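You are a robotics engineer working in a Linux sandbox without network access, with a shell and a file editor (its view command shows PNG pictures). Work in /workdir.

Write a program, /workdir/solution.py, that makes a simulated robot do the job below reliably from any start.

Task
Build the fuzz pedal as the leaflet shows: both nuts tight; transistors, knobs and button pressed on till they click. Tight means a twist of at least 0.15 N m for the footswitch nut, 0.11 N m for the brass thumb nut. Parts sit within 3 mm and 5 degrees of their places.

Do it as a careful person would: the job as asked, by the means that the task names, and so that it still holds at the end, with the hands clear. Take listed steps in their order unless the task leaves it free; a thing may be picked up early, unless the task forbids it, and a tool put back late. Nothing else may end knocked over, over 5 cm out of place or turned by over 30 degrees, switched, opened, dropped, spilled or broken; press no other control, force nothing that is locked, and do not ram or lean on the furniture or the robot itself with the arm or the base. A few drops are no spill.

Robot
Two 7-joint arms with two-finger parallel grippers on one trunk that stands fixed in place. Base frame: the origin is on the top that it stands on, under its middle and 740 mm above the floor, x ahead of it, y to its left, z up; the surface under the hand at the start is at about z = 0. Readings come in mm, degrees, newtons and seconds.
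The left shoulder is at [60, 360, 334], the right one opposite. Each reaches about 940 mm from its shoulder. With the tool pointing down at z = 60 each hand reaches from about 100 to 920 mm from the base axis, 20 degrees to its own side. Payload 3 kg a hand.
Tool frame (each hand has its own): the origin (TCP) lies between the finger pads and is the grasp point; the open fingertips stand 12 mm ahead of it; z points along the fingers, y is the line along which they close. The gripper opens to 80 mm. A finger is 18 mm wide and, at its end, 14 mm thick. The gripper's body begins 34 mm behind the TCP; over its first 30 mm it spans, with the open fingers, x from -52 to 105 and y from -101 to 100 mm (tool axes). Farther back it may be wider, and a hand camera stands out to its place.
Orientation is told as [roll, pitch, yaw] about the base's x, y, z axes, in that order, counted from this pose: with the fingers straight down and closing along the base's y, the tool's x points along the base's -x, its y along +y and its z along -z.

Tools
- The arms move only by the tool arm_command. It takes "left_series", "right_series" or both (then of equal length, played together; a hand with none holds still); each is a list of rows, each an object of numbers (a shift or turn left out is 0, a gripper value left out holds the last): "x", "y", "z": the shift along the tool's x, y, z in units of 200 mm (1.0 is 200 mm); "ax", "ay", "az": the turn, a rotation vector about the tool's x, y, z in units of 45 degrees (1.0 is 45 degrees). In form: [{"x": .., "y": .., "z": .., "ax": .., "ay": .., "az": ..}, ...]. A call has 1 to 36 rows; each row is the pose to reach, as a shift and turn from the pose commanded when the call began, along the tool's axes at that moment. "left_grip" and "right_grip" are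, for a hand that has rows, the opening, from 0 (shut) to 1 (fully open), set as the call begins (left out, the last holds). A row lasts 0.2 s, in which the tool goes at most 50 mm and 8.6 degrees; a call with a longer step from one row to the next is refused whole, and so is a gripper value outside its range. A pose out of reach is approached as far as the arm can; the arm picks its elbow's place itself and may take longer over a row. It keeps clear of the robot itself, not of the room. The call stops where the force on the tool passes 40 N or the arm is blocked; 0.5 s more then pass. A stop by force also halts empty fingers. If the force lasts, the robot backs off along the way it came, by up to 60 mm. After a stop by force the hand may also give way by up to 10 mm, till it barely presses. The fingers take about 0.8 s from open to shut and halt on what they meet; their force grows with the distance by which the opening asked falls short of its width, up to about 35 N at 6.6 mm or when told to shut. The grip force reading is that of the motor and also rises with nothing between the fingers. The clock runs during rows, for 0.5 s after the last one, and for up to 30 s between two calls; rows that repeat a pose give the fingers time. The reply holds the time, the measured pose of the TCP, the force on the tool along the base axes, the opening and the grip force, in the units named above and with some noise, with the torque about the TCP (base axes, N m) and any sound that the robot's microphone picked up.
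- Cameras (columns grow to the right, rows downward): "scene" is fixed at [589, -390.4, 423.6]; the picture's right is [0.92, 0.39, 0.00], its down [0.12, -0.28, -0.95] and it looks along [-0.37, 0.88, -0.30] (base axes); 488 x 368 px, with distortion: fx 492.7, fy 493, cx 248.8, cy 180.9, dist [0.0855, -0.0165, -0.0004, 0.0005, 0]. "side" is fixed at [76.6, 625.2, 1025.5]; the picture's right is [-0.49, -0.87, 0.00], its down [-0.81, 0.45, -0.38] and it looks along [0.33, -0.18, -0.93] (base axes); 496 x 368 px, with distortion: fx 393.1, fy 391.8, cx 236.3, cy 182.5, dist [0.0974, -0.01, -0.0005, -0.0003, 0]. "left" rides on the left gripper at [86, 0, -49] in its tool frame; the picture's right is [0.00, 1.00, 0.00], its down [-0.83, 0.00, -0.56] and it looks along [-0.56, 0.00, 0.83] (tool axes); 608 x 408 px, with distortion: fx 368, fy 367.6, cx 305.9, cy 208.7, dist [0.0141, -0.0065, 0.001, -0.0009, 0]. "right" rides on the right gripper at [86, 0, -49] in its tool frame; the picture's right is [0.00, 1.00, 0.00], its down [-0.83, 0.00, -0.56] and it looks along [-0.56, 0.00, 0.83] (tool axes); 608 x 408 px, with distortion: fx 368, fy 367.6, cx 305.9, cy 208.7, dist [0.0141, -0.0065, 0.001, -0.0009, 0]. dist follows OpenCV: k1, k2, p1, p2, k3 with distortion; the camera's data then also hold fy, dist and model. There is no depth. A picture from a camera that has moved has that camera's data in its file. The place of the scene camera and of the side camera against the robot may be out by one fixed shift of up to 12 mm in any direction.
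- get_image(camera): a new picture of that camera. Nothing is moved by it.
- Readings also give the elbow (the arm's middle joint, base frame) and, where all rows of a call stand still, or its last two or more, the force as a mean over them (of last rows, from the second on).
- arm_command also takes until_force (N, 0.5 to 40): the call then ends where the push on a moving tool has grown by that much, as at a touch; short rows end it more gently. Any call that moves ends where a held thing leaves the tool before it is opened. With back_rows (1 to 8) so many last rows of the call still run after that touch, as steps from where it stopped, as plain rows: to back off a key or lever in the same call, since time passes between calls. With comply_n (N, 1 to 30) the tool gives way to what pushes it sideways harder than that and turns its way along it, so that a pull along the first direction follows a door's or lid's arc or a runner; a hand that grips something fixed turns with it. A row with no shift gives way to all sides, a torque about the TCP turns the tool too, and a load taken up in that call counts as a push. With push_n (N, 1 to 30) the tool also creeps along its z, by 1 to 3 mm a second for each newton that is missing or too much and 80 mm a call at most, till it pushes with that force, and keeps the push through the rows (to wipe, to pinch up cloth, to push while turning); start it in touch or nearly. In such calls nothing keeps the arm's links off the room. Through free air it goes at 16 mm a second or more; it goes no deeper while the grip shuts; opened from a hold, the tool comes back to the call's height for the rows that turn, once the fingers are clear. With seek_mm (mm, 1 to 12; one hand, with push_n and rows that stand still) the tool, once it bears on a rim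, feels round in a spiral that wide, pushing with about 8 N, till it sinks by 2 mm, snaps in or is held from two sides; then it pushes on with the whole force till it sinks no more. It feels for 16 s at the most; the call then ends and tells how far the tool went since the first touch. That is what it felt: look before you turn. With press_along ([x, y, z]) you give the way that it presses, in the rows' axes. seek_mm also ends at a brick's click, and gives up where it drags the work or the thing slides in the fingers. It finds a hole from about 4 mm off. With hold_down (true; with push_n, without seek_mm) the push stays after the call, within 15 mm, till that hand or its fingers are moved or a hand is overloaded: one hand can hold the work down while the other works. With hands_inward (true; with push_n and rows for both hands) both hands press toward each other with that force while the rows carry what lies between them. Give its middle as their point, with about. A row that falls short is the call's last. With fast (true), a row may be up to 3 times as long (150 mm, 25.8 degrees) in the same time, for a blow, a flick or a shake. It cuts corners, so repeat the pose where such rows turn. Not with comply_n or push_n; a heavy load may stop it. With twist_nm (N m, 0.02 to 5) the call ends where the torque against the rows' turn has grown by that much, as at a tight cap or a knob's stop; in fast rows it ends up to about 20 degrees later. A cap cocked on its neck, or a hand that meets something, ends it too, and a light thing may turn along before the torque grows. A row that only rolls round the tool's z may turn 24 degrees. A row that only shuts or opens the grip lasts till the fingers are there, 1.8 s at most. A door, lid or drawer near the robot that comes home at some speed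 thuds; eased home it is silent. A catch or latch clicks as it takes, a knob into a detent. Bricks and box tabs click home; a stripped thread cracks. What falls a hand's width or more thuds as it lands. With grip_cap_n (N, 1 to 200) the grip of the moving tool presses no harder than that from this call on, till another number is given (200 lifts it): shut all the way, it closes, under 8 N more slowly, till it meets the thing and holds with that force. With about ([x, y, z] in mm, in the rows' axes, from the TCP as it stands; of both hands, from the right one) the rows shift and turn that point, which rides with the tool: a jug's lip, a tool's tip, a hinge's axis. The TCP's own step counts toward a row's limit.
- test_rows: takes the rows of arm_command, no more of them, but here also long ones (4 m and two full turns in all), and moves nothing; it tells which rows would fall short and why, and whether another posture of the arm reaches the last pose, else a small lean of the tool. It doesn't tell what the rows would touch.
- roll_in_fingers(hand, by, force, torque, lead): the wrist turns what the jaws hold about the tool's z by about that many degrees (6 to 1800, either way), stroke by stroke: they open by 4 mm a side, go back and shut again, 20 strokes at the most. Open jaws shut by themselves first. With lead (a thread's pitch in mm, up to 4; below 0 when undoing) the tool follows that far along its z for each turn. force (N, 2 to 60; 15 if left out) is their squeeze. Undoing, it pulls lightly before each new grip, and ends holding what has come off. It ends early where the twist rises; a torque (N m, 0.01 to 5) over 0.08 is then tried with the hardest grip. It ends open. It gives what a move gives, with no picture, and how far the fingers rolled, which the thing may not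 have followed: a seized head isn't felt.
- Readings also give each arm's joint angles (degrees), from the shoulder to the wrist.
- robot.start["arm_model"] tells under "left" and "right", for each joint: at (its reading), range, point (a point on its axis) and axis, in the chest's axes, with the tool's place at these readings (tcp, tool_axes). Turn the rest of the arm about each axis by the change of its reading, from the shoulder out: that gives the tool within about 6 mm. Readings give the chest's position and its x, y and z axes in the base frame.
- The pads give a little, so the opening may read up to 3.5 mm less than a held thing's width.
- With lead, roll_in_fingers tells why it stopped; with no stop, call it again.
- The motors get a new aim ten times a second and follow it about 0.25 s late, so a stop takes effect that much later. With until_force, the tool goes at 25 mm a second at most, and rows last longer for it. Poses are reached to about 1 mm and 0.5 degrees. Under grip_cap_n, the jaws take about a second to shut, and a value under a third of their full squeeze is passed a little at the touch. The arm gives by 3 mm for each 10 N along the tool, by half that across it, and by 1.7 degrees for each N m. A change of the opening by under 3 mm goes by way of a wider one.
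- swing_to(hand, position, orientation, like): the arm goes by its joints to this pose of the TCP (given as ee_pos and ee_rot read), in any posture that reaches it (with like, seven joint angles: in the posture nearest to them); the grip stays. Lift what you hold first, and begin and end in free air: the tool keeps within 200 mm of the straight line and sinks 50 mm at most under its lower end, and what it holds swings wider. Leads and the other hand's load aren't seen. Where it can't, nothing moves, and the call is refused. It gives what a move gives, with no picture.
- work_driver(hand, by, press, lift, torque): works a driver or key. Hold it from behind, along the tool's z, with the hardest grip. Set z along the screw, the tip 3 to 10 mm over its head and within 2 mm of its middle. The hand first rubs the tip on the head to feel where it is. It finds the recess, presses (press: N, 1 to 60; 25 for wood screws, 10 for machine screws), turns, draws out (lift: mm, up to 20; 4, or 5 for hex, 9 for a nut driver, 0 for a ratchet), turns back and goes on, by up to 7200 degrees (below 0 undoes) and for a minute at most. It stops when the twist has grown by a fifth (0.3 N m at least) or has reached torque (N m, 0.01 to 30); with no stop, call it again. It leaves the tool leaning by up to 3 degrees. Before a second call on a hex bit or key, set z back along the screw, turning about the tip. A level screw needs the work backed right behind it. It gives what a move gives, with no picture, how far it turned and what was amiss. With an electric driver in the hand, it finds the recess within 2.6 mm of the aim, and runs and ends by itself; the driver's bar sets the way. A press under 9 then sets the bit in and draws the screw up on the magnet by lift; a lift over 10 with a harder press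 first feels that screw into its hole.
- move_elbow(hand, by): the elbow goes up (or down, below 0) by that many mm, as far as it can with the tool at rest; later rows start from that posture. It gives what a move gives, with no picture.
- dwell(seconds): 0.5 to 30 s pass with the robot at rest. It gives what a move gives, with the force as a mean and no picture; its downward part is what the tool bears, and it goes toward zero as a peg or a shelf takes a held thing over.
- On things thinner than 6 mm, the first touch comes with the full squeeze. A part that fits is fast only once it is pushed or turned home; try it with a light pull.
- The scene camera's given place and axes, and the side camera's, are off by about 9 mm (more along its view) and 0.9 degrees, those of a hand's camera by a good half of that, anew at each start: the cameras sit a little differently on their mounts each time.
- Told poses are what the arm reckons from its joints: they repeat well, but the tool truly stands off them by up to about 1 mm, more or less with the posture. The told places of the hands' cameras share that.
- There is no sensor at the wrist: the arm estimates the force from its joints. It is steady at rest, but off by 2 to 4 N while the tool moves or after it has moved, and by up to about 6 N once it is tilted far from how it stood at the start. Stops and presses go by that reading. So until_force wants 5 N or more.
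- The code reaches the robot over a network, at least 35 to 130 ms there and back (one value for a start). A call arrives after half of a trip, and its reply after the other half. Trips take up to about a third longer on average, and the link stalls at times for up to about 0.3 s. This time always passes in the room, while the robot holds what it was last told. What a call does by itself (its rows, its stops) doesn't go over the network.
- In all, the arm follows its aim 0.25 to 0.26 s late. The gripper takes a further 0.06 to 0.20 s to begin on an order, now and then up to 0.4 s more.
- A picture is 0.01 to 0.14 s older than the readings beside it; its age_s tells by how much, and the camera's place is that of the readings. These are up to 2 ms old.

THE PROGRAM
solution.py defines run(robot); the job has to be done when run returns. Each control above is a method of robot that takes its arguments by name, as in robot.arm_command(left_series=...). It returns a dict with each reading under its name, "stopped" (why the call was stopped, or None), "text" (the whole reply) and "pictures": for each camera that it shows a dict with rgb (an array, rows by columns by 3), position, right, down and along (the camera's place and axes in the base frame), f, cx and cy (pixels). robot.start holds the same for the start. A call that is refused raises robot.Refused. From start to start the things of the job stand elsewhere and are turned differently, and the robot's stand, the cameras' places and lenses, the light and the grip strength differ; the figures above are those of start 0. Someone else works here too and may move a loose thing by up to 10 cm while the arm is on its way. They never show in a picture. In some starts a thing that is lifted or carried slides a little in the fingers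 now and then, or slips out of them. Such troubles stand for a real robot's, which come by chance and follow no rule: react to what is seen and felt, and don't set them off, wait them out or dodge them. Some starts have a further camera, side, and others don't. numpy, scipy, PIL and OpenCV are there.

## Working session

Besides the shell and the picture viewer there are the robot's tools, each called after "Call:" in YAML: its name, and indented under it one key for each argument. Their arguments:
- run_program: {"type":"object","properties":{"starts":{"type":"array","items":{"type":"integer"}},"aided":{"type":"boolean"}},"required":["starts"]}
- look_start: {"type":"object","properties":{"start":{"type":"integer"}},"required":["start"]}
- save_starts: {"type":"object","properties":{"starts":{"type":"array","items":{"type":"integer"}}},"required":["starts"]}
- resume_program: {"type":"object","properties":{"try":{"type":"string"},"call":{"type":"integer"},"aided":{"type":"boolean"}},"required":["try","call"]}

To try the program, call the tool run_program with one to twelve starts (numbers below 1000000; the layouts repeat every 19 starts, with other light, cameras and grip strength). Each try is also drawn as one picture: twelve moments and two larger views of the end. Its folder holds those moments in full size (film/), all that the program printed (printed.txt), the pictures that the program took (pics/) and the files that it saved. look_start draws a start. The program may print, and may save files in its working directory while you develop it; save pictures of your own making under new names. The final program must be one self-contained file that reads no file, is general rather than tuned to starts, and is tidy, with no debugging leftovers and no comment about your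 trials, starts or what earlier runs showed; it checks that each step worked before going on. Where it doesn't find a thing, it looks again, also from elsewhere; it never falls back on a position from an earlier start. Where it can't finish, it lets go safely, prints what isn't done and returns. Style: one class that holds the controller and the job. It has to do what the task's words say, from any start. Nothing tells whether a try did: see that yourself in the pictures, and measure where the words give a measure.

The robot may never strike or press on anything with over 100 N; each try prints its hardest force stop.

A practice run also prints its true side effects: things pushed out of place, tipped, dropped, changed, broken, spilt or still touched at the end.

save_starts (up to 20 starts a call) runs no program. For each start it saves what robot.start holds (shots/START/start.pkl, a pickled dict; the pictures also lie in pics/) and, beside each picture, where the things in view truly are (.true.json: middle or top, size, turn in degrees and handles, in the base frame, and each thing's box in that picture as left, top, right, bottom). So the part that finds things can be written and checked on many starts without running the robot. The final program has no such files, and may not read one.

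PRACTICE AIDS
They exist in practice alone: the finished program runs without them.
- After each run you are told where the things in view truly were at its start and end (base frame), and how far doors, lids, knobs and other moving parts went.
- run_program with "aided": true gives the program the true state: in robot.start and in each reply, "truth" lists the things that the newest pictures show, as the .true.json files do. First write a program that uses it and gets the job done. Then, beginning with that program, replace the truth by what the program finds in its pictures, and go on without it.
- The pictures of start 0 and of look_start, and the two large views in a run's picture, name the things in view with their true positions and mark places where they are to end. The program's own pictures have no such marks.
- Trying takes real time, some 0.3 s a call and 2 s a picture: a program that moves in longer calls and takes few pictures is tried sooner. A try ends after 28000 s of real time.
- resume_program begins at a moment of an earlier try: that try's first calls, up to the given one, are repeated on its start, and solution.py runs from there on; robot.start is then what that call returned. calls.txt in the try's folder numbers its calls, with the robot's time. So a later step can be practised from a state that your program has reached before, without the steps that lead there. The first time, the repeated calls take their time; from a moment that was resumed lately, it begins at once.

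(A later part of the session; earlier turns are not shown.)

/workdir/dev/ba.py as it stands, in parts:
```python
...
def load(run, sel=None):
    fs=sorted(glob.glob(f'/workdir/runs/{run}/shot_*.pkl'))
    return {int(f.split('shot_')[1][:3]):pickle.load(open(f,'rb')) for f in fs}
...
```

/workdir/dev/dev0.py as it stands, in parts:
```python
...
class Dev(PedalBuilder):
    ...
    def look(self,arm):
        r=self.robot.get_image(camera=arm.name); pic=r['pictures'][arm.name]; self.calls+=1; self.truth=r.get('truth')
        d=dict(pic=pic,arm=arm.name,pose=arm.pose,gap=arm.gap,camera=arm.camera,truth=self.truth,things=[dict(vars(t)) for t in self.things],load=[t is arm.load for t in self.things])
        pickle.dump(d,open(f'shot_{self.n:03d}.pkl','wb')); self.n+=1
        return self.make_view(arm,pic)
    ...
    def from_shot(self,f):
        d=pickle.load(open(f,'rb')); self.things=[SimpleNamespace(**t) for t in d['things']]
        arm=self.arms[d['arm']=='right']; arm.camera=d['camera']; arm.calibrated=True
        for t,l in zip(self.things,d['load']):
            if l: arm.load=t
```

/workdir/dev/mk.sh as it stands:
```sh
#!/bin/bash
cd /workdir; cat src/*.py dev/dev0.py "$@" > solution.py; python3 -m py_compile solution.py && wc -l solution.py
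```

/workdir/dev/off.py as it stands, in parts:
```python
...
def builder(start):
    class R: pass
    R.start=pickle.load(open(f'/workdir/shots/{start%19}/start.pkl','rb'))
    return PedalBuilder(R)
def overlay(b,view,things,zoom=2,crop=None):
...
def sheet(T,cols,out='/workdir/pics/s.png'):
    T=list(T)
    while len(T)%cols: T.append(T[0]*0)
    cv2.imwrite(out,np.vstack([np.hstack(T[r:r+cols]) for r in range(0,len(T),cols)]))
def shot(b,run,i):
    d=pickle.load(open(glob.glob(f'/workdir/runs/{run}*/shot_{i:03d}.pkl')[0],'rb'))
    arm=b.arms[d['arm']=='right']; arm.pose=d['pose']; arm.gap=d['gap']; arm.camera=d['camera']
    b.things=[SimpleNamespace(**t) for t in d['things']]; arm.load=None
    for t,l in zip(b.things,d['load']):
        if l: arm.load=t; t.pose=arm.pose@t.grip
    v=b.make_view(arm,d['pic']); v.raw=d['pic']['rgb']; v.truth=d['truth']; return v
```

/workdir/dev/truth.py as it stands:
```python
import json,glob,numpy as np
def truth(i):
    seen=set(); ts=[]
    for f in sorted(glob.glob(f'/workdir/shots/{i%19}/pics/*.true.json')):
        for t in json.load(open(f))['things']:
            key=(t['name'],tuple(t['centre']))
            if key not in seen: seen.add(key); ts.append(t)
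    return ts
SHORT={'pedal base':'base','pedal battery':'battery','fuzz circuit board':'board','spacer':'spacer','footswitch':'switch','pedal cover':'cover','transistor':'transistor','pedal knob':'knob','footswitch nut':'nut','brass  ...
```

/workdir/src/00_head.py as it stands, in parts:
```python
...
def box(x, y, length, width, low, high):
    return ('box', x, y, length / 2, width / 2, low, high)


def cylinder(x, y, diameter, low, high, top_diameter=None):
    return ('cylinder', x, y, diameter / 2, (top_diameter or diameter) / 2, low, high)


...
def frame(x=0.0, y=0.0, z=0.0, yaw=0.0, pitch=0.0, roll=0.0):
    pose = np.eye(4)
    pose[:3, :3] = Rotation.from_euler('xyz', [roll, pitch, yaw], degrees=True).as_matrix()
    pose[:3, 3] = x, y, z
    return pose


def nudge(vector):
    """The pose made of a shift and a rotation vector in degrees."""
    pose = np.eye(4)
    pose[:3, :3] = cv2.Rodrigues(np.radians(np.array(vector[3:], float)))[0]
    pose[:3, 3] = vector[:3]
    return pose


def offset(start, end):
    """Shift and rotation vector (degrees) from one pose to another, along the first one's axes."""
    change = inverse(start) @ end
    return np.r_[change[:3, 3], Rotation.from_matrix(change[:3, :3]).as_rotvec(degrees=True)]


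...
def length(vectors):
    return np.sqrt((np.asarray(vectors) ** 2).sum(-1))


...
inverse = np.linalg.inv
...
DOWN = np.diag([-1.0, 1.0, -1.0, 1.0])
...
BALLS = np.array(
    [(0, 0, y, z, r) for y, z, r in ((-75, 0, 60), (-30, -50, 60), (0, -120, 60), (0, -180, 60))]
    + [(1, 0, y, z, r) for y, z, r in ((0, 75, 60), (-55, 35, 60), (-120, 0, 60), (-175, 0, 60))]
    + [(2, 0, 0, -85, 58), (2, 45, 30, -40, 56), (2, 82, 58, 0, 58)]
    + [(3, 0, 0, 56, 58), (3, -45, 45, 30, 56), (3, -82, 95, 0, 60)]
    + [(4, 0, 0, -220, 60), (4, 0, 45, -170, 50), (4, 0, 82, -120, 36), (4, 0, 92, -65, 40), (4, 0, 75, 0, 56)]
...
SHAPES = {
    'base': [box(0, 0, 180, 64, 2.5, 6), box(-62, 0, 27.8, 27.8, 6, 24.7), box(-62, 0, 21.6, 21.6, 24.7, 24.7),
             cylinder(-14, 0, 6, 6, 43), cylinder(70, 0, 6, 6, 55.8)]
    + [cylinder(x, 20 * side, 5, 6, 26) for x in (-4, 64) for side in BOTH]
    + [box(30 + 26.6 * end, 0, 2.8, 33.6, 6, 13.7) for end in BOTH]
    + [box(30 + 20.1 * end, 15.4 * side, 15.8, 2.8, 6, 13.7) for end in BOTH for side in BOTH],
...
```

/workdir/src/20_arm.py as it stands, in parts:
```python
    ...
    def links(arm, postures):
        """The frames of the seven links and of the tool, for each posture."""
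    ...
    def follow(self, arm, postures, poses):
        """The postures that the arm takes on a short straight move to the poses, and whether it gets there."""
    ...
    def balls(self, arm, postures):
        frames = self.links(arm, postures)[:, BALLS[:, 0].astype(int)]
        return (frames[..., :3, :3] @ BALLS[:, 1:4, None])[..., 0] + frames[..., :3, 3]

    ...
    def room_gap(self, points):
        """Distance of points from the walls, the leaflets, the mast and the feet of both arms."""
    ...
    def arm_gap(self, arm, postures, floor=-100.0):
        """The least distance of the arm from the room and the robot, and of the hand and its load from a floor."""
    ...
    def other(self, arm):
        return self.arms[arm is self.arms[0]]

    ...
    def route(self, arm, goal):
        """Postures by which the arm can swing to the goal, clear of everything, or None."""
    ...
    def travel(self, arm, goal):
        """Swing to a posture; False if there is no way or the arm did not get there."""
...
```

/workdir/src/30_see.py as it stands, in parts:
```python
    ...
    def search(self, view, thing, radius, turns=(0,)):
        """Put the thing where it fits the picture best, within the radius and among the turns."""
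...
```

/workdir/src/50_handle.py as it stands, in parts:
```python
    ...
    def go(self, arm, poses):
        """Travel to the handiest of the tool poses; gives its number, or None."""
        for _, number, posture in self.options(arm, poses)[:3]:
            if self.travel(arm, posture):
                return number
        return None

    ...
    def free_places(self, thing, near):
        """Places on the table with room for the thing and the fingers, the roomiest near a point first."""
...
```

Call:
resume_program:
  try: "runs/009_start7"
  call: 194
  aided: true

```text
start 7: the program crashed; ended at 208 s after 3 calls; force stops 0; side effects: none; picture: runs/011_start7/film.png
truly, at the start (base frame, mm): pedal base middle [396.0, 163.0, 29.0], turned -75.0 degrees; pedal battery middle [237.0, 137.0, 9.0], turned -152.0 degrees; fuzz circuit board middle [250.0, 36.0, 18.0], turned -88.0 degrees; spacer middle [337.0, -62.0, 9.0], turned -91.0 degrees; spacer middle [150.0, -6.0, 9.0], turned 130.0 degrees; footswitch middle [455.0, 50.0, 25.0], turned 74.0 degrees; pedal cover middle [347.0, 288.0, 22.0], turned 84.0 degrees; transistor middle [229.0, 264.0, 8.0], turned -97.0 degrees; pedal knob middle [258.0, 198.0, 8.0], turned 38.0 degrees; transistor middle [330.0, 28.0, 8.0], turned -139.0 degrees; pedal knob middle [175.0, 314.0, 8.0], turned -80.0 degrees; footswitch nut middle [89.0, 228.0, 5.0], turned 80.0 degrees; brass thumb nut middle [372.0, 363.0, 6.0], turned -13.0 degrees; footswitch button middle [436.0, 357.0, 6.0], turned 138.0 degrees; pedal leaflet middle [613.0, 176.0, 133.0], turned -89.0 degrees; switch tip middle [436.0, -135.0, 9.0], turned -90.0 degrees
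truly, at the end (base frame, mm): pedal base middle [396.0, 163.0, 29.0], turned -75.0 degrees; fuzz circuit board middle [422.0, 171.0, 44.0], turned -75.0 degrees; footswitch middle [336.0, 147.0, 43.0], turned 104.0 degrees; pedal cover middle [397.0, 163.0, 28.0], turned -75.0 degrees; pedal knob middle [258.0, 198.0, 8.0], turned 38.0 degrees; pedal knob middle [175.0, 314.0, 8.0], turned -80.0 degrees; footswitch nut middle [89.0, 228.0, 5.0], turned 80.0 degrees; brass thumb nut middle [372.0, 363.0, 6.0], turned -13.0 degrees; footswitch button middle [436.0, 357.0, 6.0], turned 138.0 degrees; control knob middle [366.0, -135.0, 8.0], turned -90.0 degrees; control knob middle [301.0, -135.0, 8.0], turned -90.0 degrees; control knob middle [236.0, -135.0, 8.0], turned -90.0 degrees; cream pickup middle [266.0, -205.0, 16.0], turned -85.0 degrees; pedal leaflet middle [643.0, 180.0, 133.0], turned -90.0 degrees
=array([ 1,  1,  1, -1,  1, -1,  1]), zero=array([  0,   0,   0,   0,   0, 180,  45]), low=array([-2.86, -1.73, -2.86, -3.04, -2.86,  0.02, -2.86]), high=array([ 2.86,  1.73,  2.86, -0.1 ,  2.86,  3.72,  2.86]), shoulder=array([  59.9, -360.1,  333.9]), flange=array([[ -0.71,  -0.71,   0.  ,   0.  ],
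       [  0.71,  -0.71,   0.  ,   0.  ],
       [  0.  ,   0.  ,   1.  , 207.  ],
       [  0.  ,   0.  ,   0.  ,   1.  ]]), calibrated=True, load=None, roadmap=None, parked=array([ 0.  , -0.52,  0.  , -1.83,  0.  ,  1.57,  0.79]), pose=array([[ -0.97,  -0.25,  -0.  , 418.6 ],
       [ -0.25,   0.97,   0.  , 167.7 ],
       [  0.  ,   0.  ,  -1.  , 107.9 ],
       [  0.  ,   0.  ,   0.  ,   1.  ]]), q=array([ 1.01,  0.57, -0.04, -1.87,  0.04,  2.44,  1.48]), gap=60.8, force=array([ 0.6, -3. ,  0.5]), twist=0.08, aim=array([[ -0.97,  -0.25,  -0.  , 418.6 ],
       [ -0.25,   0.97,   0.  , 167.7 ],
       [  0.  ,   0.  ,  -1.  , 107.9 ],
       [  0.  ,   0.  ,   0.  ,   1.  ]]), camera=array([[ -0.01,  -0.83,  -0.56,  89.84],
       [  1.  ,  -0.01,  -0.  ,  -1.4 ],
       [ -0.  ,  -0.56,   0.83, -43.36],
       [  0.  ,   0.  ,   0.  ,   1.  ]])), grip=array([[-0.97,  0.  ,  0.26,  0.  ],
       [ 0.  ,  1.  ,  0.  ,  0.  ],
       [-0.26,  0.  , -0.97, 16.42],
       [ 0.  ,  0.  ,  0.  ,  1.  ]]), take=(np.float64(1.0255385653090239), array([[ -0.57,  -0.82,   0.  ,  89.  ],
       [  0.82,  -0.57,   0.  , 228.  ],
       [  0.  ,   0.  ,   1.  ,   0.  ],
       [  0.  ,   0.  ,   0.  ,   1.  ]]), array([ 1.09,  0.51,  0.4 , -2.21, -0.04,  2.87,  0.06])), put=(np.float64(0.44629268975904773), array([[  0.26,  -0.97,   0.  , 370.  ],
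       [  0.97,   0.26,   0.  ,  40.  ],
       [  0.  ,   0.  ,   1.  ,   0.  ],
       [  0.  ,   0.  ,   0.  ,   1.  ]]), array([ 0.45,  0.34,  0.4 , -2.52, -0.11,  3.07,  0.4 ])))
swing refused it found no way there; nothing moved
Traceback (most recent call last):
  File "solution.py", line 905, in run
    b.pick(thing,plan); b.set_down(arm,plan.put[2],plan.put[1])
                        ~~~~~~~~~~^^^^^^^^^^^^^^^^^^^^^^^^^^^^^
  File "solution.py", line 855, in set_down
    home = place @ inverse(arm.load.grip)
                           ^^^^^^^^^^^^^
AttributeError: 'NoneType' object has no attribute 'grip'
```

```bash
cd /workdir; tail -5 runs/011_start7/calls.txt; cat > dev/e8.py <<'EOF'
def run(robot):
    robot.start=dict(robot.start); s0=pickle.load(open('/workdir/shots/7/start.pkl','rb'))
    robot.start['pictures']=s0['pictures']
    b=Dev(robot); L,R=b.arms; t0=time.time(); arm=R
    b.leaflet=frame(546,180,0,0); b.from_shot('/workdir/runs/009_start7/shot_071.pkl')
    get=lambda k:[t for t in b.things if t.kind==k]
    thing,=get('footswitch nut')
    plan=b.plan(thing,b.free_places(thing,np.array([300,0])),(-30,-15,15,30),arms=[R])
    path=b.route(R,plan.take[2]); print(np.degrees(path).round(), b.arm_gap(R,path), b.links(R,path)[:,7,:3,3], np.degrees(L.q))
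    b.travel(R,plan.take[2]); print(np.degrees(R.q),R.pose)
    def test(pose,n=12):
        ch=offset(R.aim,pose); rows=[dict(zip(('x','y','z','ax','ay','az'),map(float,s*ch/np.repeat([200,45],3)))) for s in np.arange(1,n+1)/n]
        r=robot.test_rows(right_series=rows); print(r['text']); 
        q=R.q; G=[]
        for s in np.arange(1,n+1)/n:
            q,ok=b.follow(R,q,R.aim@nudge(s*ch)); G.append(b.arm_gap(R,q)[0] if ok[0] else np.nan)
        print(np.array(G))
    goal=plan.take[1]@plan.grip
    test(frame(z=72)@goal); test(goal)
    for yaw in (0,90,180,-90):
        test(frame(130,280,90,yaw)@DOWN,20)
    test(frame(0,0,100)@R.aim@inverse(frame())@frame(),3)
    test(frame(*(np.array([0,30,150])-R.aim[:3,3]))@R.aim,20)
EOF
dev/mk.sh dev/e8.py
```

```text
192 199.9 s get_image
193 201.7 s arm_command
194 202.9 s arm_command
195 205.3 s swing_to
196 207.6 s swing_to
917 solution.py
```

Call:
resume_program:
  try: "runs/009_start7"
  call: 194
  aided: true

```text
start 7: the program ran to its end; ended at 206 s after 10 calls; force stops 0; side effects: none; picture: runs/012_start7/film.png
truly, at the start (base frame, mm): pedal base middle [396.0, 163.0, 29.0], turned -75.0 degrees; pedal battery middle [237.0, 137.0, 9.0], turned -152.0 degrees; fuzz circuit board middle [250.0, 36.0, 18.0], turned -88.0 degrees; spacer middle [337.0, -62.0, 9.0], turned -91.0 degrees; spacer middle [150.0, -6.0, 9.0], turned 130.0 degrees; footswitch middle [455.0, 50.0, 25.0], turned 74.0 degrees; pedal cover middle [347.0, 288.0, 22.0], turned 84.0 degrees; transistor middle [229.0, 264.0, 8.0], turned -97.0 degrees; pedal knob middle [258.0, 198.0, 8.0], turned 38.0 degrees; transistor middle [330.0, 28.0, 8.0], turned -139.0 degrees; pedal knob middle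 [175.0, 314.0, 8.0], turned -80.0 degrees; footswitch nut middle [89.0, 228.0, 5.0], turned 80.0 degrees; brass thumb nut middle [372.0, 363.0, 6.0], turned -13.0 degrees; footswitch button middle [436.0, 357.0, 6.0], turned 138.0 degrees; pedal leaflet middle [613.0, 176.0, 133.0], turned -89.0 degrees; switch tip middle [436.0, -135.0, 9.0], turned -90.0 degrees
truly, at the end (base frame, mm): pedal base middle [396.0, 163.0, 29.0], turned -75.0 degrees; fuzz circuit board middle [422.0, 171.0, 44.0], turned -75.0 degrees; footswitch middle [336.0, 147.0, 43.0], turned 104.0 degrees; pedal cover middle [397.0, 163.0, 28.0], turned -75.0 degrees; pedal knob middle [258.0, 198.0, 8.0], turned 38.0 degrees; pedal knob middle [175.0, 314.0, 8.0], turned -80.0 degrees; footswitch nut middle [89.0, 228.0, 5.0], turned 80.0 degrees; brass thumb nut middle [372.0, 363.0, 6.0], turned -13.0 degrees; footswitch button middle [436.0, 357.0, 6.0], turned 138.0 degrees; pedal leaflet middle [643.0, 180.0, 133.0], turned -90.0 degrees; control knob middle [366.0, -135.0, 8.0], turned -90.0 degrees; control knob middle [301.0, -135.0, 8.0], turned -90.0 degrees; control knob middle [236.0, -135.0, 8.0], turned -90.0 degrees; black pickup middle [396.0, -205.0, 16.0], turned -94.0 degrees; cream pickup middle [266.0, -205.0, 16.0], turned -85.0 degrees
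refused it found no way there; nothing moved
[  57.8   26.5   -2.2 -107.1    1.7  133.7   85.4] [[ -0.97  -0.25  -0.   418.7 ]
 [ -0.25   0.97   0.   168.1 ]
 [  0.     0.01  -1.   168.2 ]
 [  0.     0.     0.     1.  ]]
right hand would fall short: row 12 (row 12: the arm would meet the robot's body; short by 23.0 mm and 8.0 degrees; no clear posture reaches the last pose from here; it does with the tool turned by [12.0, 9.0, 0.0] degrees about the base axes)
[38.9  38.9  38.9  38.9  38.9  38.9  38.9  38.9  38.9  38.9  31.58 16.68]
right hand would fall short: row 12 (row 12: the arm would meet the robot's body; short by 25.0 mm and 8.0 degrees; no clear posture reaches the last pose from here; it does with the tool turned by [12.0, 9.0, 0.0] degrees about the base axes)
[38.9  38.9  38.9  38.9  38.9  38.9  38.9  38.9  38.9  38.9  38.9  28.67]
right hand would fall short: row 17, 18, 19, 20 (row 17: the arm would meet the robot's body; short by 12.0 mm and 1.0 degrees; no clear posture reaches the last pose from here)
[ 38.9   38.9   38.9   38.9   38.9   38.9   38.9   38.9   38.9   38.9   35.94  25.47  15.6    6.46  -1.8   -8.99 -14.89 -19.29 -27.16 -41.99]
right hand would fall short: row 14, 15, 16, 17, 18, 19, 20 (row 14: the arm would meet the robot's body; short by 6.0 mm and 1.0 degrees; no clear posture reaches the last pose from here)
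[ 38.9   38.9   38.9   38.9   38.9   38.9   38.9   38.9   38.9   38.9   38.9   34.25  25.32  17.03   9.49   2.79  -2.95 -11.57 -26.72 -41.55]
right hand would fall short: row 17, 18, 19, 20 (row 17: the arm would meet the robot's body; short by 11.0 mm and 6.0 degrees; no clear posture reaches the last pose from here)
[ 38.9   38.9   38.9   38.9   38.9   38.9   38.9   38.9   38.9   38.9   38.9   38.9   35.05  27.54  20.62  14.31   4.14 -11.2  -26.33 -41.13]
right hand would fall short: row 13, 14, 15, 16, 17, 18, 19, 20 (row 13: the arm would meet the other arm; short by 10.0 mm and 3.0 degrees; no clear posture reaches the last pose from here)
[38.9  38.9  38.9  38.9  38.9  38.9  38.9  38.9  38.9  38.9  28.18 16.7    nan   nan   nan   nan   nan   nan   nan   nan]
every row is in reach
[38.9 38.9 38.9]
right hand would fall short: row 17, 18, 19, 20 (row 17: the arm would meet the robot's body; short by 22.0 mm and 0.0 degrees; no clear posture reaches the last pose from here)
[ 38.9   38.9   38.9   38.9   38.9   38.9   38.9   38.9   38.9   38.9   38.9   27.66  13.46  -0.74 -16.93 -29.88 -37.12 -36.29 -28.01 -30.34]
```

```bash
cd /workdir; cat > dev/e8.py <<'EOF'
import re
def run(robot):
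    b=Dev(robot); L,R=b.arms; t0=time.time()
    b.leaflet=frame(516,176,0,1); rng=np.random.default_rng(0); out=[]
    for arm,y0 in ((R,130),(R,-100),(L,250),(L,50)):
      for yaw0 in (0,90,180,-90):
        if b.go(arm,[frame(350,y0,130,yaw0)@DOWN]) is None: continue
        for k in range(22):
            goal=frame(rng.uniform(-20,90),y0+rng.uniform(-170,170),rng.choice([16,16,90,rng.uniform(20,250)]),yaw0+rng.uniform(-45,45))@DOWN
            goal=frame(*goal[:3,3])@frame(pitch=rng.choice([0,0,15,30]),roll=rng.choice([0,0,-20,20]))@frame(*-goal[:3,3])@goal
            ch=offset(arm.aim,goal); S=np.r_[0.15,0.3,np.linspace(0.35,1,34)]
            rows=[dict(zip(('x','y','z','ax','ay','az'),map(float,s*ch/np.repeat([200,45],3)))) for s in S]
            text=robot.test_rows(**{arm.name+'_series':rows})['text']
            q=arm.q; Q=[]
            for s in S:
                q,ok=b.follow(arm,q,arm.aim@nudge(s*ch)); Q.append(np.r_[q[0],ok])
            out.append((arm.name,text,np.array(Q),b.other(arm).q))
    pickle.dump(out,open('tests.pkl','wb')); print(len(out),time.time()-t0)
EOF
dev/mk.sh dev/e8.py
```

```text
912 solution.py
```

Call:
run_program:
  starts: [7]
  aided: true

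```text
start 7: the program ran to its end; ended at 111 s after 378 calls; force stops 0; side effects: none; picture: runs/013_start7/film.png
truly, at the start (base frame, mm): pedal base middle [396.0, 163.0, 29.0], turned -75.0 degrees; pedal battery middle [237.0, 137.0, 9.0], turned -152.0 degrees; fuzz circuit board middle [250.0, 36.0, 18.0], turned -88.0 degrees; spacer middle [337.0, -62.0, 9.0], turned -91.0 degrees; spacer middle [150.0, -6.0, 9.0], turned 130.0 degrees; footswitch middle [455.0, 50.0, 25.0], turned 74.0 degrees; pedal cover middle [347.0, 288.0, 22.0], turned 84.0 degrees; transistor middle [229.0, 264.0, 8.0], turned -97.0 degrees; pedal knob middle [258.0, 198.0, 8.0], turned 38.0 degrees; transistor middle [330.0, 28.0, 8.0], turned -139.0 degrees; pedal knob middle [175.0, 314.0, 8.0], turned -80.0 degrees; footswitch nut middle [89.0, 228.0, 5.0], turned 80.0 degrees; brass thumb nut middle [372.0, 363.0, 6.0], turned -13.0 degrees; footswitch button middle [436.0, 357.0, 6.0], turned 138.0 degrees; pedal leaflet middle [613.0, 176.0, 133.0], turned -89.0 degrees; switch tip middle [436.0, -135.0, 9.0], turned -90.0 degrees
truly, at the end (base frame, mm): pedal base middle [396.0, 163.0, 29.0], turned -75.0 degrees; pedal battery middle [237.0, 137.0, 9.0], turned -152.0 degrees; fuzz circuit board middle [250.0, 36.0, 18.0], turned -88.0 degrees; spacer middle [337.0, -62.0, 9.0], turned -91.0 degrees; spacer middle [150.0, -6.0, 9.0], turned 130.0 degrees; footswitch middle [455.0, 50.0, 25.0], turned 74.0 degrees; pedal cover middle [347.0, 288.0, 22.0], turned 84.0 degrees; transistor middle [229.0, 264.0, 8.0], turned -97.0 degrees; pedal knob middle [258.0, 198.0, 8.0], turned 38.0 degrees; transistor middle [330.0, 28.0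, 8.0], turned -139.0 degrees; pedal knob middle [175.0, 314.0, 8.0], turned -80.0 degrees; footswitch nut middle [89.0, 228.0, 5.0], turned 80.0 degrees; brass thumb nut middle [372.0, 363.0, 6.0], turned -13.0 degrees; footswitch button middle [436.0, 357.0, 6.0], turned 138.0 degrees; control knob middle [366.0, -135.0, 8.0], turned -90.0 degrees; control knob middle [301.0, -135.0, 8.0], turned -90.0 degrees
352 211.8480577468872
```

```bash
cd /workdir; cat > dev/t3.py <<'EOF'
exec(open('/workdir/dev/off.py').read())
import re,collections
b=builder(7); L,R=b.arms; b.leaflet=frame(900,176)
D=pickle.load(open('/workdir/runs/013_start7/tests.pkl','rb')); C=collections.Counter(); rows=[]
for name,text,Q,oq in D:
    arm=b.arms[name=='right']; o=b.other(arm); o.q=oq
    m=re.search(r'\(row (\d+): ([^;]*); short by ([\d.]+)',text)
    why=m.group(2) if m else text[:40]; C[name,why]+=1
    if m and 'meet' in why:
        k=int(m.group(1))-1
        if not Q[k,7]: continue
        B=b.balls(arm,Q[k,:7])[0]; rg=b.room_gap(B)-BALLS[:,4]; rg[:8]=999; i=rg.argmin()
        OB=b.balls(o,oq)[0]; d=length(B[:,None]-OB)-BALLS[:,4,None]-BALLS[:,4]; a,c=np.unravel_index(d.argmin(),d.shape)
        d2=length(B[18:,None]-B[:9])-BALLS[18:,4,None]-BALLS[:9,4]; a2,c2=np.unravel_index(d2.argmin(),d2.shape)
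        rows.append((why[19:],name,round(b.arm_gap(arm,Q[k,:7])[0]),'room',round(rg[i]),int(i),B[i].round(),'other',round(d.min()),int(a),int(c),'self',round(d2.min()),int(a2+18),int(c2),m.group(3)))
print(C)
rows.sort(key=lambda r:r[:3])
for r in rows[::2]: print(*r)
for i,x in enumerate(BALLS): print(i,x,end='; ')
EOF
python3 dev/t3.py
```

```text
Counter({('right', "the arm would meet the robot's body"): 84, ('left', "the arm would meet the robot's body"): 66, ('left', 'joint 4 at its end (1 is at the shoulder)'): 65, ('right', 'every row is in reach'): 44, ('left', 'every row is in reach'): 26, ('right', 'joint 4 at its end (1 is at the shoulder)'): 20, ('right', 'the arm would meet the other arm'): 13, ('right', 'joint 1 at its end (1 is at the shoulder)'): 10, ('left', 'joint 4, 7 at its end (1 is at the shoulder)'): 10, ('left', 'joint 2, 4 at its end (1 is at the shoulder)'): 8, ('right', 'joint 4, 7 at its end (1 is at the shoulder)'): 1, ('right', 'joint 7 at its end (1 is at the shoulder)'): 1, ('right', 'joint 1, 7 at its end (1 is at the shoulder)'): 1, ('right', 'joint 1, 2 at its end (1 is at the shoulder)'): 1, ('right', 'joint 1, 4 at its end (1 is at the shoulder)'): 1, ('left', 'joint 2, 4, 7 at its end (1 is at the shoulder)'): 1})
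the other arm right -20 room 80 17 [ 99.  35. 404.] other -20 37 1 self 271 18 4 4.0
the other arm right -15 room 42 24 [166. 278. 162.] other -15 18 0 self 358 19 8 4.0
the other arm right -12 room 43 16 [ 44.  60. 499.] other -12 36 0 self 334 19 7 9.0
the other arm right -7 room 47 16 [ 45.  65. 420.] other -7 20 0 self 341 19 7 7.0
the other arm right -5 room -5 16 [ 13.  13. 501.] other 2 36 0 self 324 19 6 7.0
the other arm right 1 room 52 17 [ 65.  50. 383.] other 1 20 0 self 272 18 4 4.0
the other arm right 8 room 43 23 [172. 288. 156.] other 8 18 0 self 360 19 8 6.0
the robot's body left -50 room -50 37 [ 34.  10. 110.] other 121 20 4 self 224 19 1 6.0
the robot's body left -47 room -47 23 [ 41.   3. 118.] other 207 20 4 self 140 19 1 10.0
the robot's body left -45 room -45 23 [ 50.  13. 119.] other 137 20 4 self 210 19 1 4.0
the robot's body left -41 room -41 35 [51. 24. 94.] other 203 19 4 self 158 18 1 8.0
the robot's body left -40 room -40 31 [ 49. -25. 118.] other 138 37 3 self 199 19 0 4.0
the robot's body left -37 room -37 37 [ 32. -23. 113.] other 184 20 4 self 85 19 0 4.0
the robot's body left -34 room -34 31 [ 42.  31. 123.] other 213 37 4 self 135 20 0 5.0
the robot's body left -31 room -31 37 [ 32.  29. 112.] other 183 20 4 self 164 19 1 3.0
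the robot's body left -30 room -30 23 [ 44.   2. 135.] other 234 19 4 self 108 18 1 9.0
the robot's body left -28 room -28 31 [ 44.  37. 109.] other 220 20 4 self 116 19 0 6.0
the robot's body left -28 room -28 30 [ 69.  37. 118.] other 253 20 4 self 87 18 2 8.0
the robot's body left -28 room -28 24 [ 44.  40. 129.] other 217 20 4 self 135 19 2 4.0
the robot's body left -21 room -21 37 [ 18.   3. 139.] other 220 19 4 self 110 18 0 8.0
the robot's body left -20 room -28 39 [ 57.  25. 105.] other 142 20 4 self 184 18 4 7.0
the robot's body left -17 room -17 37 [73. 35. 99.] other 129 20 4 self 215 19 2 10.0
the robot's body left -15 room -15 24 [47. 53. 97.] other 273 20 4 self 77 19 0 9.0
the robot's body left -13 room -13 25 [ 82. -29.  92.] other 210 34 4 self 141 18 1 9.0
the robot's body left -10 room -14 39 [ 40.  41. 101.] other 218 20 4 self 114 19 1 7.0
the robot's body left -6 room -6 31 [ 57.  -3. 159.] other 99 34 4 self 219 19 0 7.0
the robot's body left -5 room -13 39 [ 72. -22.  90.] other 158 34 4 self 156 18 1 5.0
the robot's body left -2 room -2 31 [ 13. -41. 162.] other 129 20 4 self 155 19 0 6.0
the robot's body left 3 room 3 37 [-11. -44. 285.] other 137 24 4 self 105 18 0 6.0
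the robot's body left 8 room 8 23 [ 29.  -5. 173.] other 185 36 4 self 115 18 1 4.0
the robot's body left 18 room 32 37 [ 44. 238. 100.] other 327 19 4 self 18 18 1 7.0
the robot's body left 27 room 27 37 [ 57. 242.  84.] other 332 18 4 self 33 20 2 6.0
the robot's body left 33 room 46 37 [136.  33. 106.] other 271 20 4 self 33 19 0 4.0
the robot's body left 39 room 68 10 [211. 424. 622.] other 303 37 4 self 42 19 0 8.0
the robot's body right -48 room -48 18 [-15.  19. 208.] other 141 20 0 self 231 19 2 4.0
the robot's body right -47 room -47 18 [ -9.   6. 318.] other 75 20 0 self 241 37 3 7.0
the robot's body right -45 room -45 37 [ 33.  -4. 115.] other 170 18 0 self 197 19 2 5.0
the robot's body right -43 room -43 31 [52.  5. 94.] other 249 20 0 self 92 19 2 9.0
the robot's body right -40 room -40 37 [ 33. -20. 108.] other 179 20 0 self 170 18 4 6.0
the robot's body right -39 room -39 32 [ 54.  29. 118.] other 227 20 0 self 115 19 2 7.0
the robot's body right -39 room -39 36 [ 40. -24. 126.] other 176 20 0 self 160 18 4 9.0
the robot's body right -39 room -39 23 [ 44. -11. 126.] other 152 18 0 self 131 19 0 4.0
the robot's body right -37 room -37 31 [ 46. -27. 128.] other 153 18 0 self 200 37 3 9.0
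the robot's body right -36 room -36 31 [ 59.   8. 104.] other 106 20 0 self 239 18 4 6.0
the robot's body right -34 room -34 31 [ 39. -31. 107.] other 178 20 0 self 167 19 1 7.0
the robot's body right -32 room -32 18 [-47. -52. 388.] other 90 23 0 self 184 18 4 10.0
the robot's body right -29 room -29 32 [ 68.  37. 101.] other 73 18 0 self 253 19 4 5.0
the robot's body right -28 room -28 37 [ 21. -32. 110.] other 175 20 0 self 170 19 1 7.0
the robot's body right -27 room -27 18 [ 12.   4. 237.] other 155 20 0 self 204 19 4 6.0
the robot's body right -25 room -25 23 [ 44.  40. 111.] other 155 37 3 self 137 18 4 4.0
the robot's body right -24 room -24 37 [ 20.  14. 136.] other 133 18 0 self 225 19 2 7.0
the robot's body right -23 room -23 31 [ 19. -42. 125.] other 228 20 0 self 93 23 3 3.0
the robot's body right -21 room -21 17 [ -1.  17. 316.] other 62 20 0 self 276 18 5 6.0
the robot's body right -21 room -29 39 [ 56. -12.  98.] other 175 34 0 self 141 18 4 8.0
the robot's body right -18 room -18 38 [ 50. -34. 137.] other 177 20 0 self 176 19 1 5.0
the robot's body right -16 room 40 31 [172. 309. 174.] other -16 18 0 self 368 19 8 6.0
the robot's body right -14 room -22 39 [ 63.  25. 100.] other 109 20 0 self 234 37 3 10.0
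the robot's body right -10 room -10 25 [ 49. -32. 155.] other 224 24 0 self 101 19 1 8.0
the robot's body right -9 room -9 39 [ 76. -28. 102.] other 206 33 0 self 150 19 1 7.0
the robot's body right -6 room -6 24 [ 10.  -3. 302.] other 101 37 0 self 132 18 4 8.0
the robot's body right -2 room 49 31 [180. 318. 184.] other -2 18 0 self 361 19 8 4.0
the robot's body right 2 room -6 39 [ 79.  -2. 127.] other 176 37 0 self 89 18 4 3.0
the robot's body right 11 room 40 31 [138. 253. 138.] other 11 18 0 self 335 19 7 4.0
the robot's body right 16 room 30 31 [152. 277. 122.] other 16 20 0 self 341 19 7 10.0
the robot's body right 18 room 31 31 [129. 280. 182.] other 18 32 2 self 323 19 6 5.0
the robot's body right 26 room 30 16 [ 30.  56. 426.] other 26 24 1 self 308 19 5 7.0
the robot's body right 32 room 32 37 [117. 251.  94.] other 35 20 0 self 261 18 4 6.0
the robot's body right 33 room 33 37 [139. 267. 106.] other 46 37 3 self 274 18 4 7.0
the robot's body right 34 room 36 24 [108. 241. 157.] other 34 20 0 self 345 18 4 6.0
the robot's body right 39 room 45 31 [163. 274. 159.] other 44 31 3 self 330 19 7 3.0
the robot's body right 39 room 40 23 [160. 272. 125.] other 42 18 0 self 350 19 7 7.0
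0 [  0.   0. -75.   0.  60.]; 1 [  0.   0. -30. -50.  60.]; 2 [   0.    0.    0. -120.   60.]; 3 [   0.    0.    0. -180.   60.]; 4 [ 1.  0.  0. 75. 60.]; 5 [  1.   0. -55.  35.  60.]; 6 [   1.    0. -120.    0.   60.]; 7 [   1.    0. -175.    0.   60.]; 8 [  2.   0.   0. -85.  58.]; 9 [  2.  45.  30. -40.  56.]; 10 [ 2. 82. 58.  0. 58.]; 11 [ 3.  0.  0. 56. 58.]; 12 [  3. -45.  45.  30.  56.]; 13 [  3. -82.  95.   0.  60.]; 14 [   4.    0.    0. -220.   60.]; 15 [   4.    0.   45. -170.   50.]; 16 [   4.    0.   82. -120.   36.]; 17 [  4.   0.  92. -65.  40.]; 18 [ 4.  0. 75.  0. 56.]; 19 [ 5.  0.  0.  5. 54.]; 20 [ 5. 85. 32.  0. 52.]; 21 [  5.  88. -15.   0.  48.]; 22 [ 6.  0.  0. 75. 48.]; 23 [  7.   0. -74. -62.  30.]; 24 [  7.   0. -74. -95.  33.]; 25 [  7.   0. -38. -62.  30.]; 26 [  7.   0. -38. -95.  33.]; 27 [  7.   0.   0. -62.  30.]; 28 [  7.   0.   0. -95.  33.]; 29 [  7.   0.  38. -62.  30.]; 30 [  7.   0.  38. -95.  33.]; 31 [  7.   0.  74. -62.  30.]; 32 [  7.   0.  74. -95.  33.]; 33 [   7.    0.   64. -122.   30.]; 34 [   7.    0.  -64. -122.   30.]; 35 [  7. -28.   0. -62.  30.]; 36 [  7. -28.   0. -92.  30.]; 37 [  7.  90.   0. -65.  25.]; 38 [  7.  50.   0. -82.  20.]; 39 [ 7.  0.  0. -8. 20.]; 
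```

```bash
cd /workdir; cat > dev/e8.py <<'EOF'
import re
def run(robot):
    b=Dev(robot); L,R=b.arms; t0=time.time()
    b.leaflet=frame(516,176,0,1); R.camera=pickle.load(open('/workdir/runs/009_start7/shot_071.pkl','rb'))['camera']
    for x,y,z,yaw,p in ((200,-150,150,-37,30),(280,0,150,0,30),(200,150,150,37,30),(60,-190,170,-75,25),(250,200,150,-40,25),(300,300,150,-10,25)):
        for dy in (0,180):
            n=b.go(R,[frame(x,y,z,yaw+180+dy)@DOWN@frame(pitch=-p if not dy else 75)])
            if n is not None: b.look(R); break
        print(n)
    out=[]
    for q1 in (0,):
      for az in (-120,-90,-60,-30,0,30,60):
        for tilt,z in ((0,16),(15,17),(25,18),(0,90),(25,90)):
            P=lambda d: frame(60,360,z,az)@frame(d,0,0,180)@DOWN@frame(pitch=-tilt)
            lo,hi=80,170
            def ok(d):
                ch=offset(R.aim,P(d)); t=robot.test_rows(right_series=[dict(zip(('x','y','z','ax','ay','az'),map(float,ch/np.repeat([200,45],3))))])['text']
                return 'every row' in t or 'no clear posture' not in t, t
            r,t=ok(hi)
            if not r: print(az,tilt,z,t); continue
            for k in range(5):
                m=(lo+hi)/2; r,t=ok(m)
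                if r: hi=m
                else: lo=m
            print(az,tilt,z,round(hi),P(hi)[:3,2],P(hi)[:3,0],t[:200])
EOF
dev/mk.sh dev/e8.py
```

```text
919 solution.py
```

Call:
run_program:
  starts: [7]

```text
start 7: the program ran to its end; ended at 22 s after 156 calls; force stops 0; side effects: none; picture: runs/014_start7/film.png
truly, at the start (base frame, mm): pedal base middle [396.0, 163.0, 29.0], turned -75.0 degrees; pedal battery middle [237.0, 137.0, 9.0], turned -152.0 degrees; fuzz circuit board middle [250.0, 36.0, 18.0], turned -88.0 degrees; spacer middle [337.0, -62.0, 9.0], turned -91.0 degrees; spacer middle [150.0, -6.0, 9.0], turned 130.0 degrees; footswitch middle [455.0, 50.0, 25.0], turned 74.0 degrees; pedal cover middle [347.0, 288.0, 22.0], turned 84.0 degrees; transistor middle [229.0, 264.0, 8.0], turned -97.0 degrees; pedal knob middle [258.0, 198.0, 8.0], turned 38.0 degrees; transistor middle [330.0, 28.0, 8.0], turned -139.0 degrees; pedal knob middle [175.0, 314.0, 8.0], turned -80.0 degrees; footswitch nut middle [89.0, 228.0, 5.0], turned 80.0 degrees; brass thumb nut middle [372.0, 363.0, 6.0], turned -13.0 degrees; footswitch button middle [436.0, 357.0, 6.0], turned 138.0 degrees; pedal leaflet middle [613.0, 176.0, 133.0], turned -89.0 degrees; switch tip middle [436.0, -135.0, 9.0], turned -90.0 degrees
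truly, at the end (base frame, mm): pedal base middle [396.0, 163.0, 29.0], turned -75.0 degrees; pedal battery middle [237.0, 137.0, 9.0], turned -152.0 degrees; fuzz circuit board middle [250.0, 36.0, 18.0], turned -88.0 degrees; spacer middle [337.0, -62.0, 9.0], turned -91.0 degrees; spacer middle [150.0, -6.0, 9.0], turned 130.0 degrees; footswitch middle [455.0, 50.0, 25.0], turned 74.0 degrees; pedal cover middle [347.0, 288.0, 22.0], turned 84.0 degrees; transistor middle [229.0, 264.0, 8.0], turned -97.0 degrees; pedal knob middle [258.0, 198.0, 8.0], turned 38.0 degrees; transistor middle [330.0, 28.0, 8.0], turned -139.0 degrees; pedal knob middle [175.0, 314.0, 8.0], turned -80.0 degrees; footswitch nut middle [89.0, 228.0, 5.0], turned 80.0 degrees; brass thumb nut middle [372.0, 363.0, 6.0], turned -13.0 degrees; footswitch button middle [436.0, 357.0, 6.0], turned 138.0 degrees; pedal leaflet middle [613.0, 176.0, 133.0], turned -89.0 degrees
.0
-30 25 90 128 [-0.37  0.21 -0.91] [ 0.78 -0.45 -0.42] every row is in reach
0 0 16 156 [ 0.  0. -1.] [ 1. -0.  0.] every row is in reach
0 15 17 142 [-0.26  0.   -0.97] [ 0.97 -0.   -0.26] right hand would fall short: row 1 (row 1: the arm would meet the other arm; short by 4.0 mm and 0.0 degrees; no clear posture reaches the last pose from here; it does with the tool turned by [10.0, 1
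0 25 18 131 [-0.42  0.   -0.91] [ 0.91 -0.   -0.42] right hand would fall short: row 1 (row 1: the arm would meet the robot's body; short by 6.0 mm and 0.0 degrees; no clear posture reaches the last pose from here; it does with the tool turned by [10.0
0 0 90 156 [ 0.  0. -1.] [ 1. -0.  0.] every row is in reach
0 25 90 128 [-0.42  0.   -0.91] [ 0.91 -0.   -0.42] every row is in reach
30 0 16 right hand would fall short: row 1 (row 1: the arm would meet the other arm; short by 49.0 mm and 11.0 degrees; no clear posture reaches the last pose from here)
30 15 17 right hand would fall short: row 1 (row 1: the arm is stretched; short by 81.0 mm and 15.0 degrees; no clear posture reaches the last pose from here)
30 25 18 right hand would fall short: row 1 (row 1: the arm is stretched; short by 101.0 mm and 18.0 degrees; no clear posture reaches the last pose from here)
30 0 90 right hand would fall short: row 1 (row 1: the arm would meet the other arm; short by 51.0 mm and 13.0 degrees; no clear posture reaches the last pose from here; it does with the tool turned by [26.0, 15.0, 0.0] degrees about the base axes)
30 25 90 right hand would fall short: row 1 (row 1: the arm is stretched; short by 83.0 mm and 18.0 degrees; no clear posture reaches the last pose from here)
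60 0 16 right hand would fall short: row 1 (row 1: the arm would meet the other arm; short by 140.0 mm and 36.0 degrees; no clear posture reaches the last pose from here)
60 15 17 right hand would fall short: row 1 (row 1: the arm is stretched; short by 169.0 mm and 41.0 degrees; no clear posture reaches the last pose from here)
60 25 18 right hand would fall short: row 1 (row 1: the arm is stretched; short by 184.0 mm and 44.0 degrees; no clear posture reaches the last pose from here)
60 0 90 right hand would fall short: row 1 (row 1: the arm would meet the other arm; short by 128.0 mm and 36.0 degrees; no clear posture reaches the last pose from here)
60 25 90 right hand would fall short: row 1 (row 1: the arm is stretched; short by 168.0 mm and 44.0 degrees; no clear posture reaches the last pose from here)
```

```bash
cd /workdir; cut -c1-60 runs/014_start7/printed.txt | head -32; ls runs/014_start7 | tr '\n' ' '; cat > dev/t4.py <<'EOF'
exec(open('/workdir/dev/off.py').read())
b=builder(7); T=[]
SHAPES['mast']=[cylinder(0,0,100,0,45),box(-10,0,150,70,65,135),cylinder(-45,0,56,135,400)]
SHAPES['foot']=[cylinder(0,0,146,0,140,124),box(-70,0,176,188,0,22)]
for f in sorted(glob.glob('/workdir/runs/014*/shot*')):
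    v=shot(b,'014',int(f[-7:-4])); b.things=[SimpleNamespace(kind='mast',pose=frame()),SimpleNamespace(kind='foot',pose=frame(60,360))]
    T.append(overlay(b,v,b.things,1.5))
sheet(T,2)
EOF
python3 dev/t4.py
```

```text
0
0
0
None
0
0
-120 0 16 right hand would fall short: row 1 (row 1: the arm
-120 15 17 162 [ 0.13  0.22 -0.97] [-0.48 -0.84 -0.26] right
-120 25 18 150 [ 0.21  0.37 -0.91] [-0.45 -0.78 -0.42] right
-120 0 90 right hand would fall short: row 1 (row 1: the arm
-120 25 90 148 [ 0.21  0.37 -0.91] [-0.45 -0.78 -0.42] right
-90 0 16 156 [ 0.  0. -1.] [ 0. -1.  0.] right hand would fa
-90 15 17 142 [-0.    0.26 -0.97] [ 0.   -0.97 -0.26] right 
-90 25 18 131 [-0.    0.42 -0.91] [ 0.   -0.91 -0.42] right 
-90 0 90 right hand would fall short: row 1 (row 1: the arm 
-90 25 90 128 [-0.    0.42 -0.91] [ 0.   -0.91 -0.42] every 
-60 0 16 159 [ 0.  0. -1.] [ 0.5  -0.87  0.  ] right hand wo
-60 15 17 145 [-0.13  0.22 -0.97] [ 0.48 -0.84 -0.26] every 
-60 25 18 133 [-0.21  0.37 -0.91] [ 0.45 -0.78 -0.42] every 
-60 0 90 167 [ 0.  0. -1.] [ 0.5  -0.87  0.  ] every row is 
-60 25 90 128 [-0.21  0.37 -0.91] [ 0.45 -0.78 -0.42] every 
-30 0 16 156 [ 0.  0. -1.] [ 0.87 -0.5   0.  ] every row is 
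-30 15 17 145 [-0.22  0.13 -0.97] [ 0.84 -0.48 -0.26] every 
-30 25 18 133 [-0.37  0.21 -0.91] [ 0.78 -0.45 -0.42] every 
-30 0 90 159 [ 0.  0. -1.] [ 0.87 -0.5   0.  ] right hand wo
-30 25 90 128 [-0.37  0.21 -0.91] [ 0.78 -0.45 -0.42] every 
0 0 16 156 [ 0.  0. -1.] [ 1. -0.  0.] every row is in reach
0 15 17 142 [-0.26  0.   -0.97] [ 0.97 -0.   -0.26] right ha
0 25 18 131 [-0.42  0.   -0.91] [ 0.91 -0.   -0.42] right ha
0 0 90 156 [ 0.  0. -1.] [ 1. -0.  0.] every row is in reach
0 25 90 128 [-0.42  0.   -0.91] [ 0.91 -0.   -0.42] every ro
30 0 16 right hand would fall short: row 1 (row 1: the arm w
calls.txt film film.png pics printed.txt shot_000.pkl shot_001.pkl shot_002.pkl shot_003.pkl shot_004.pkl solution.py 
```

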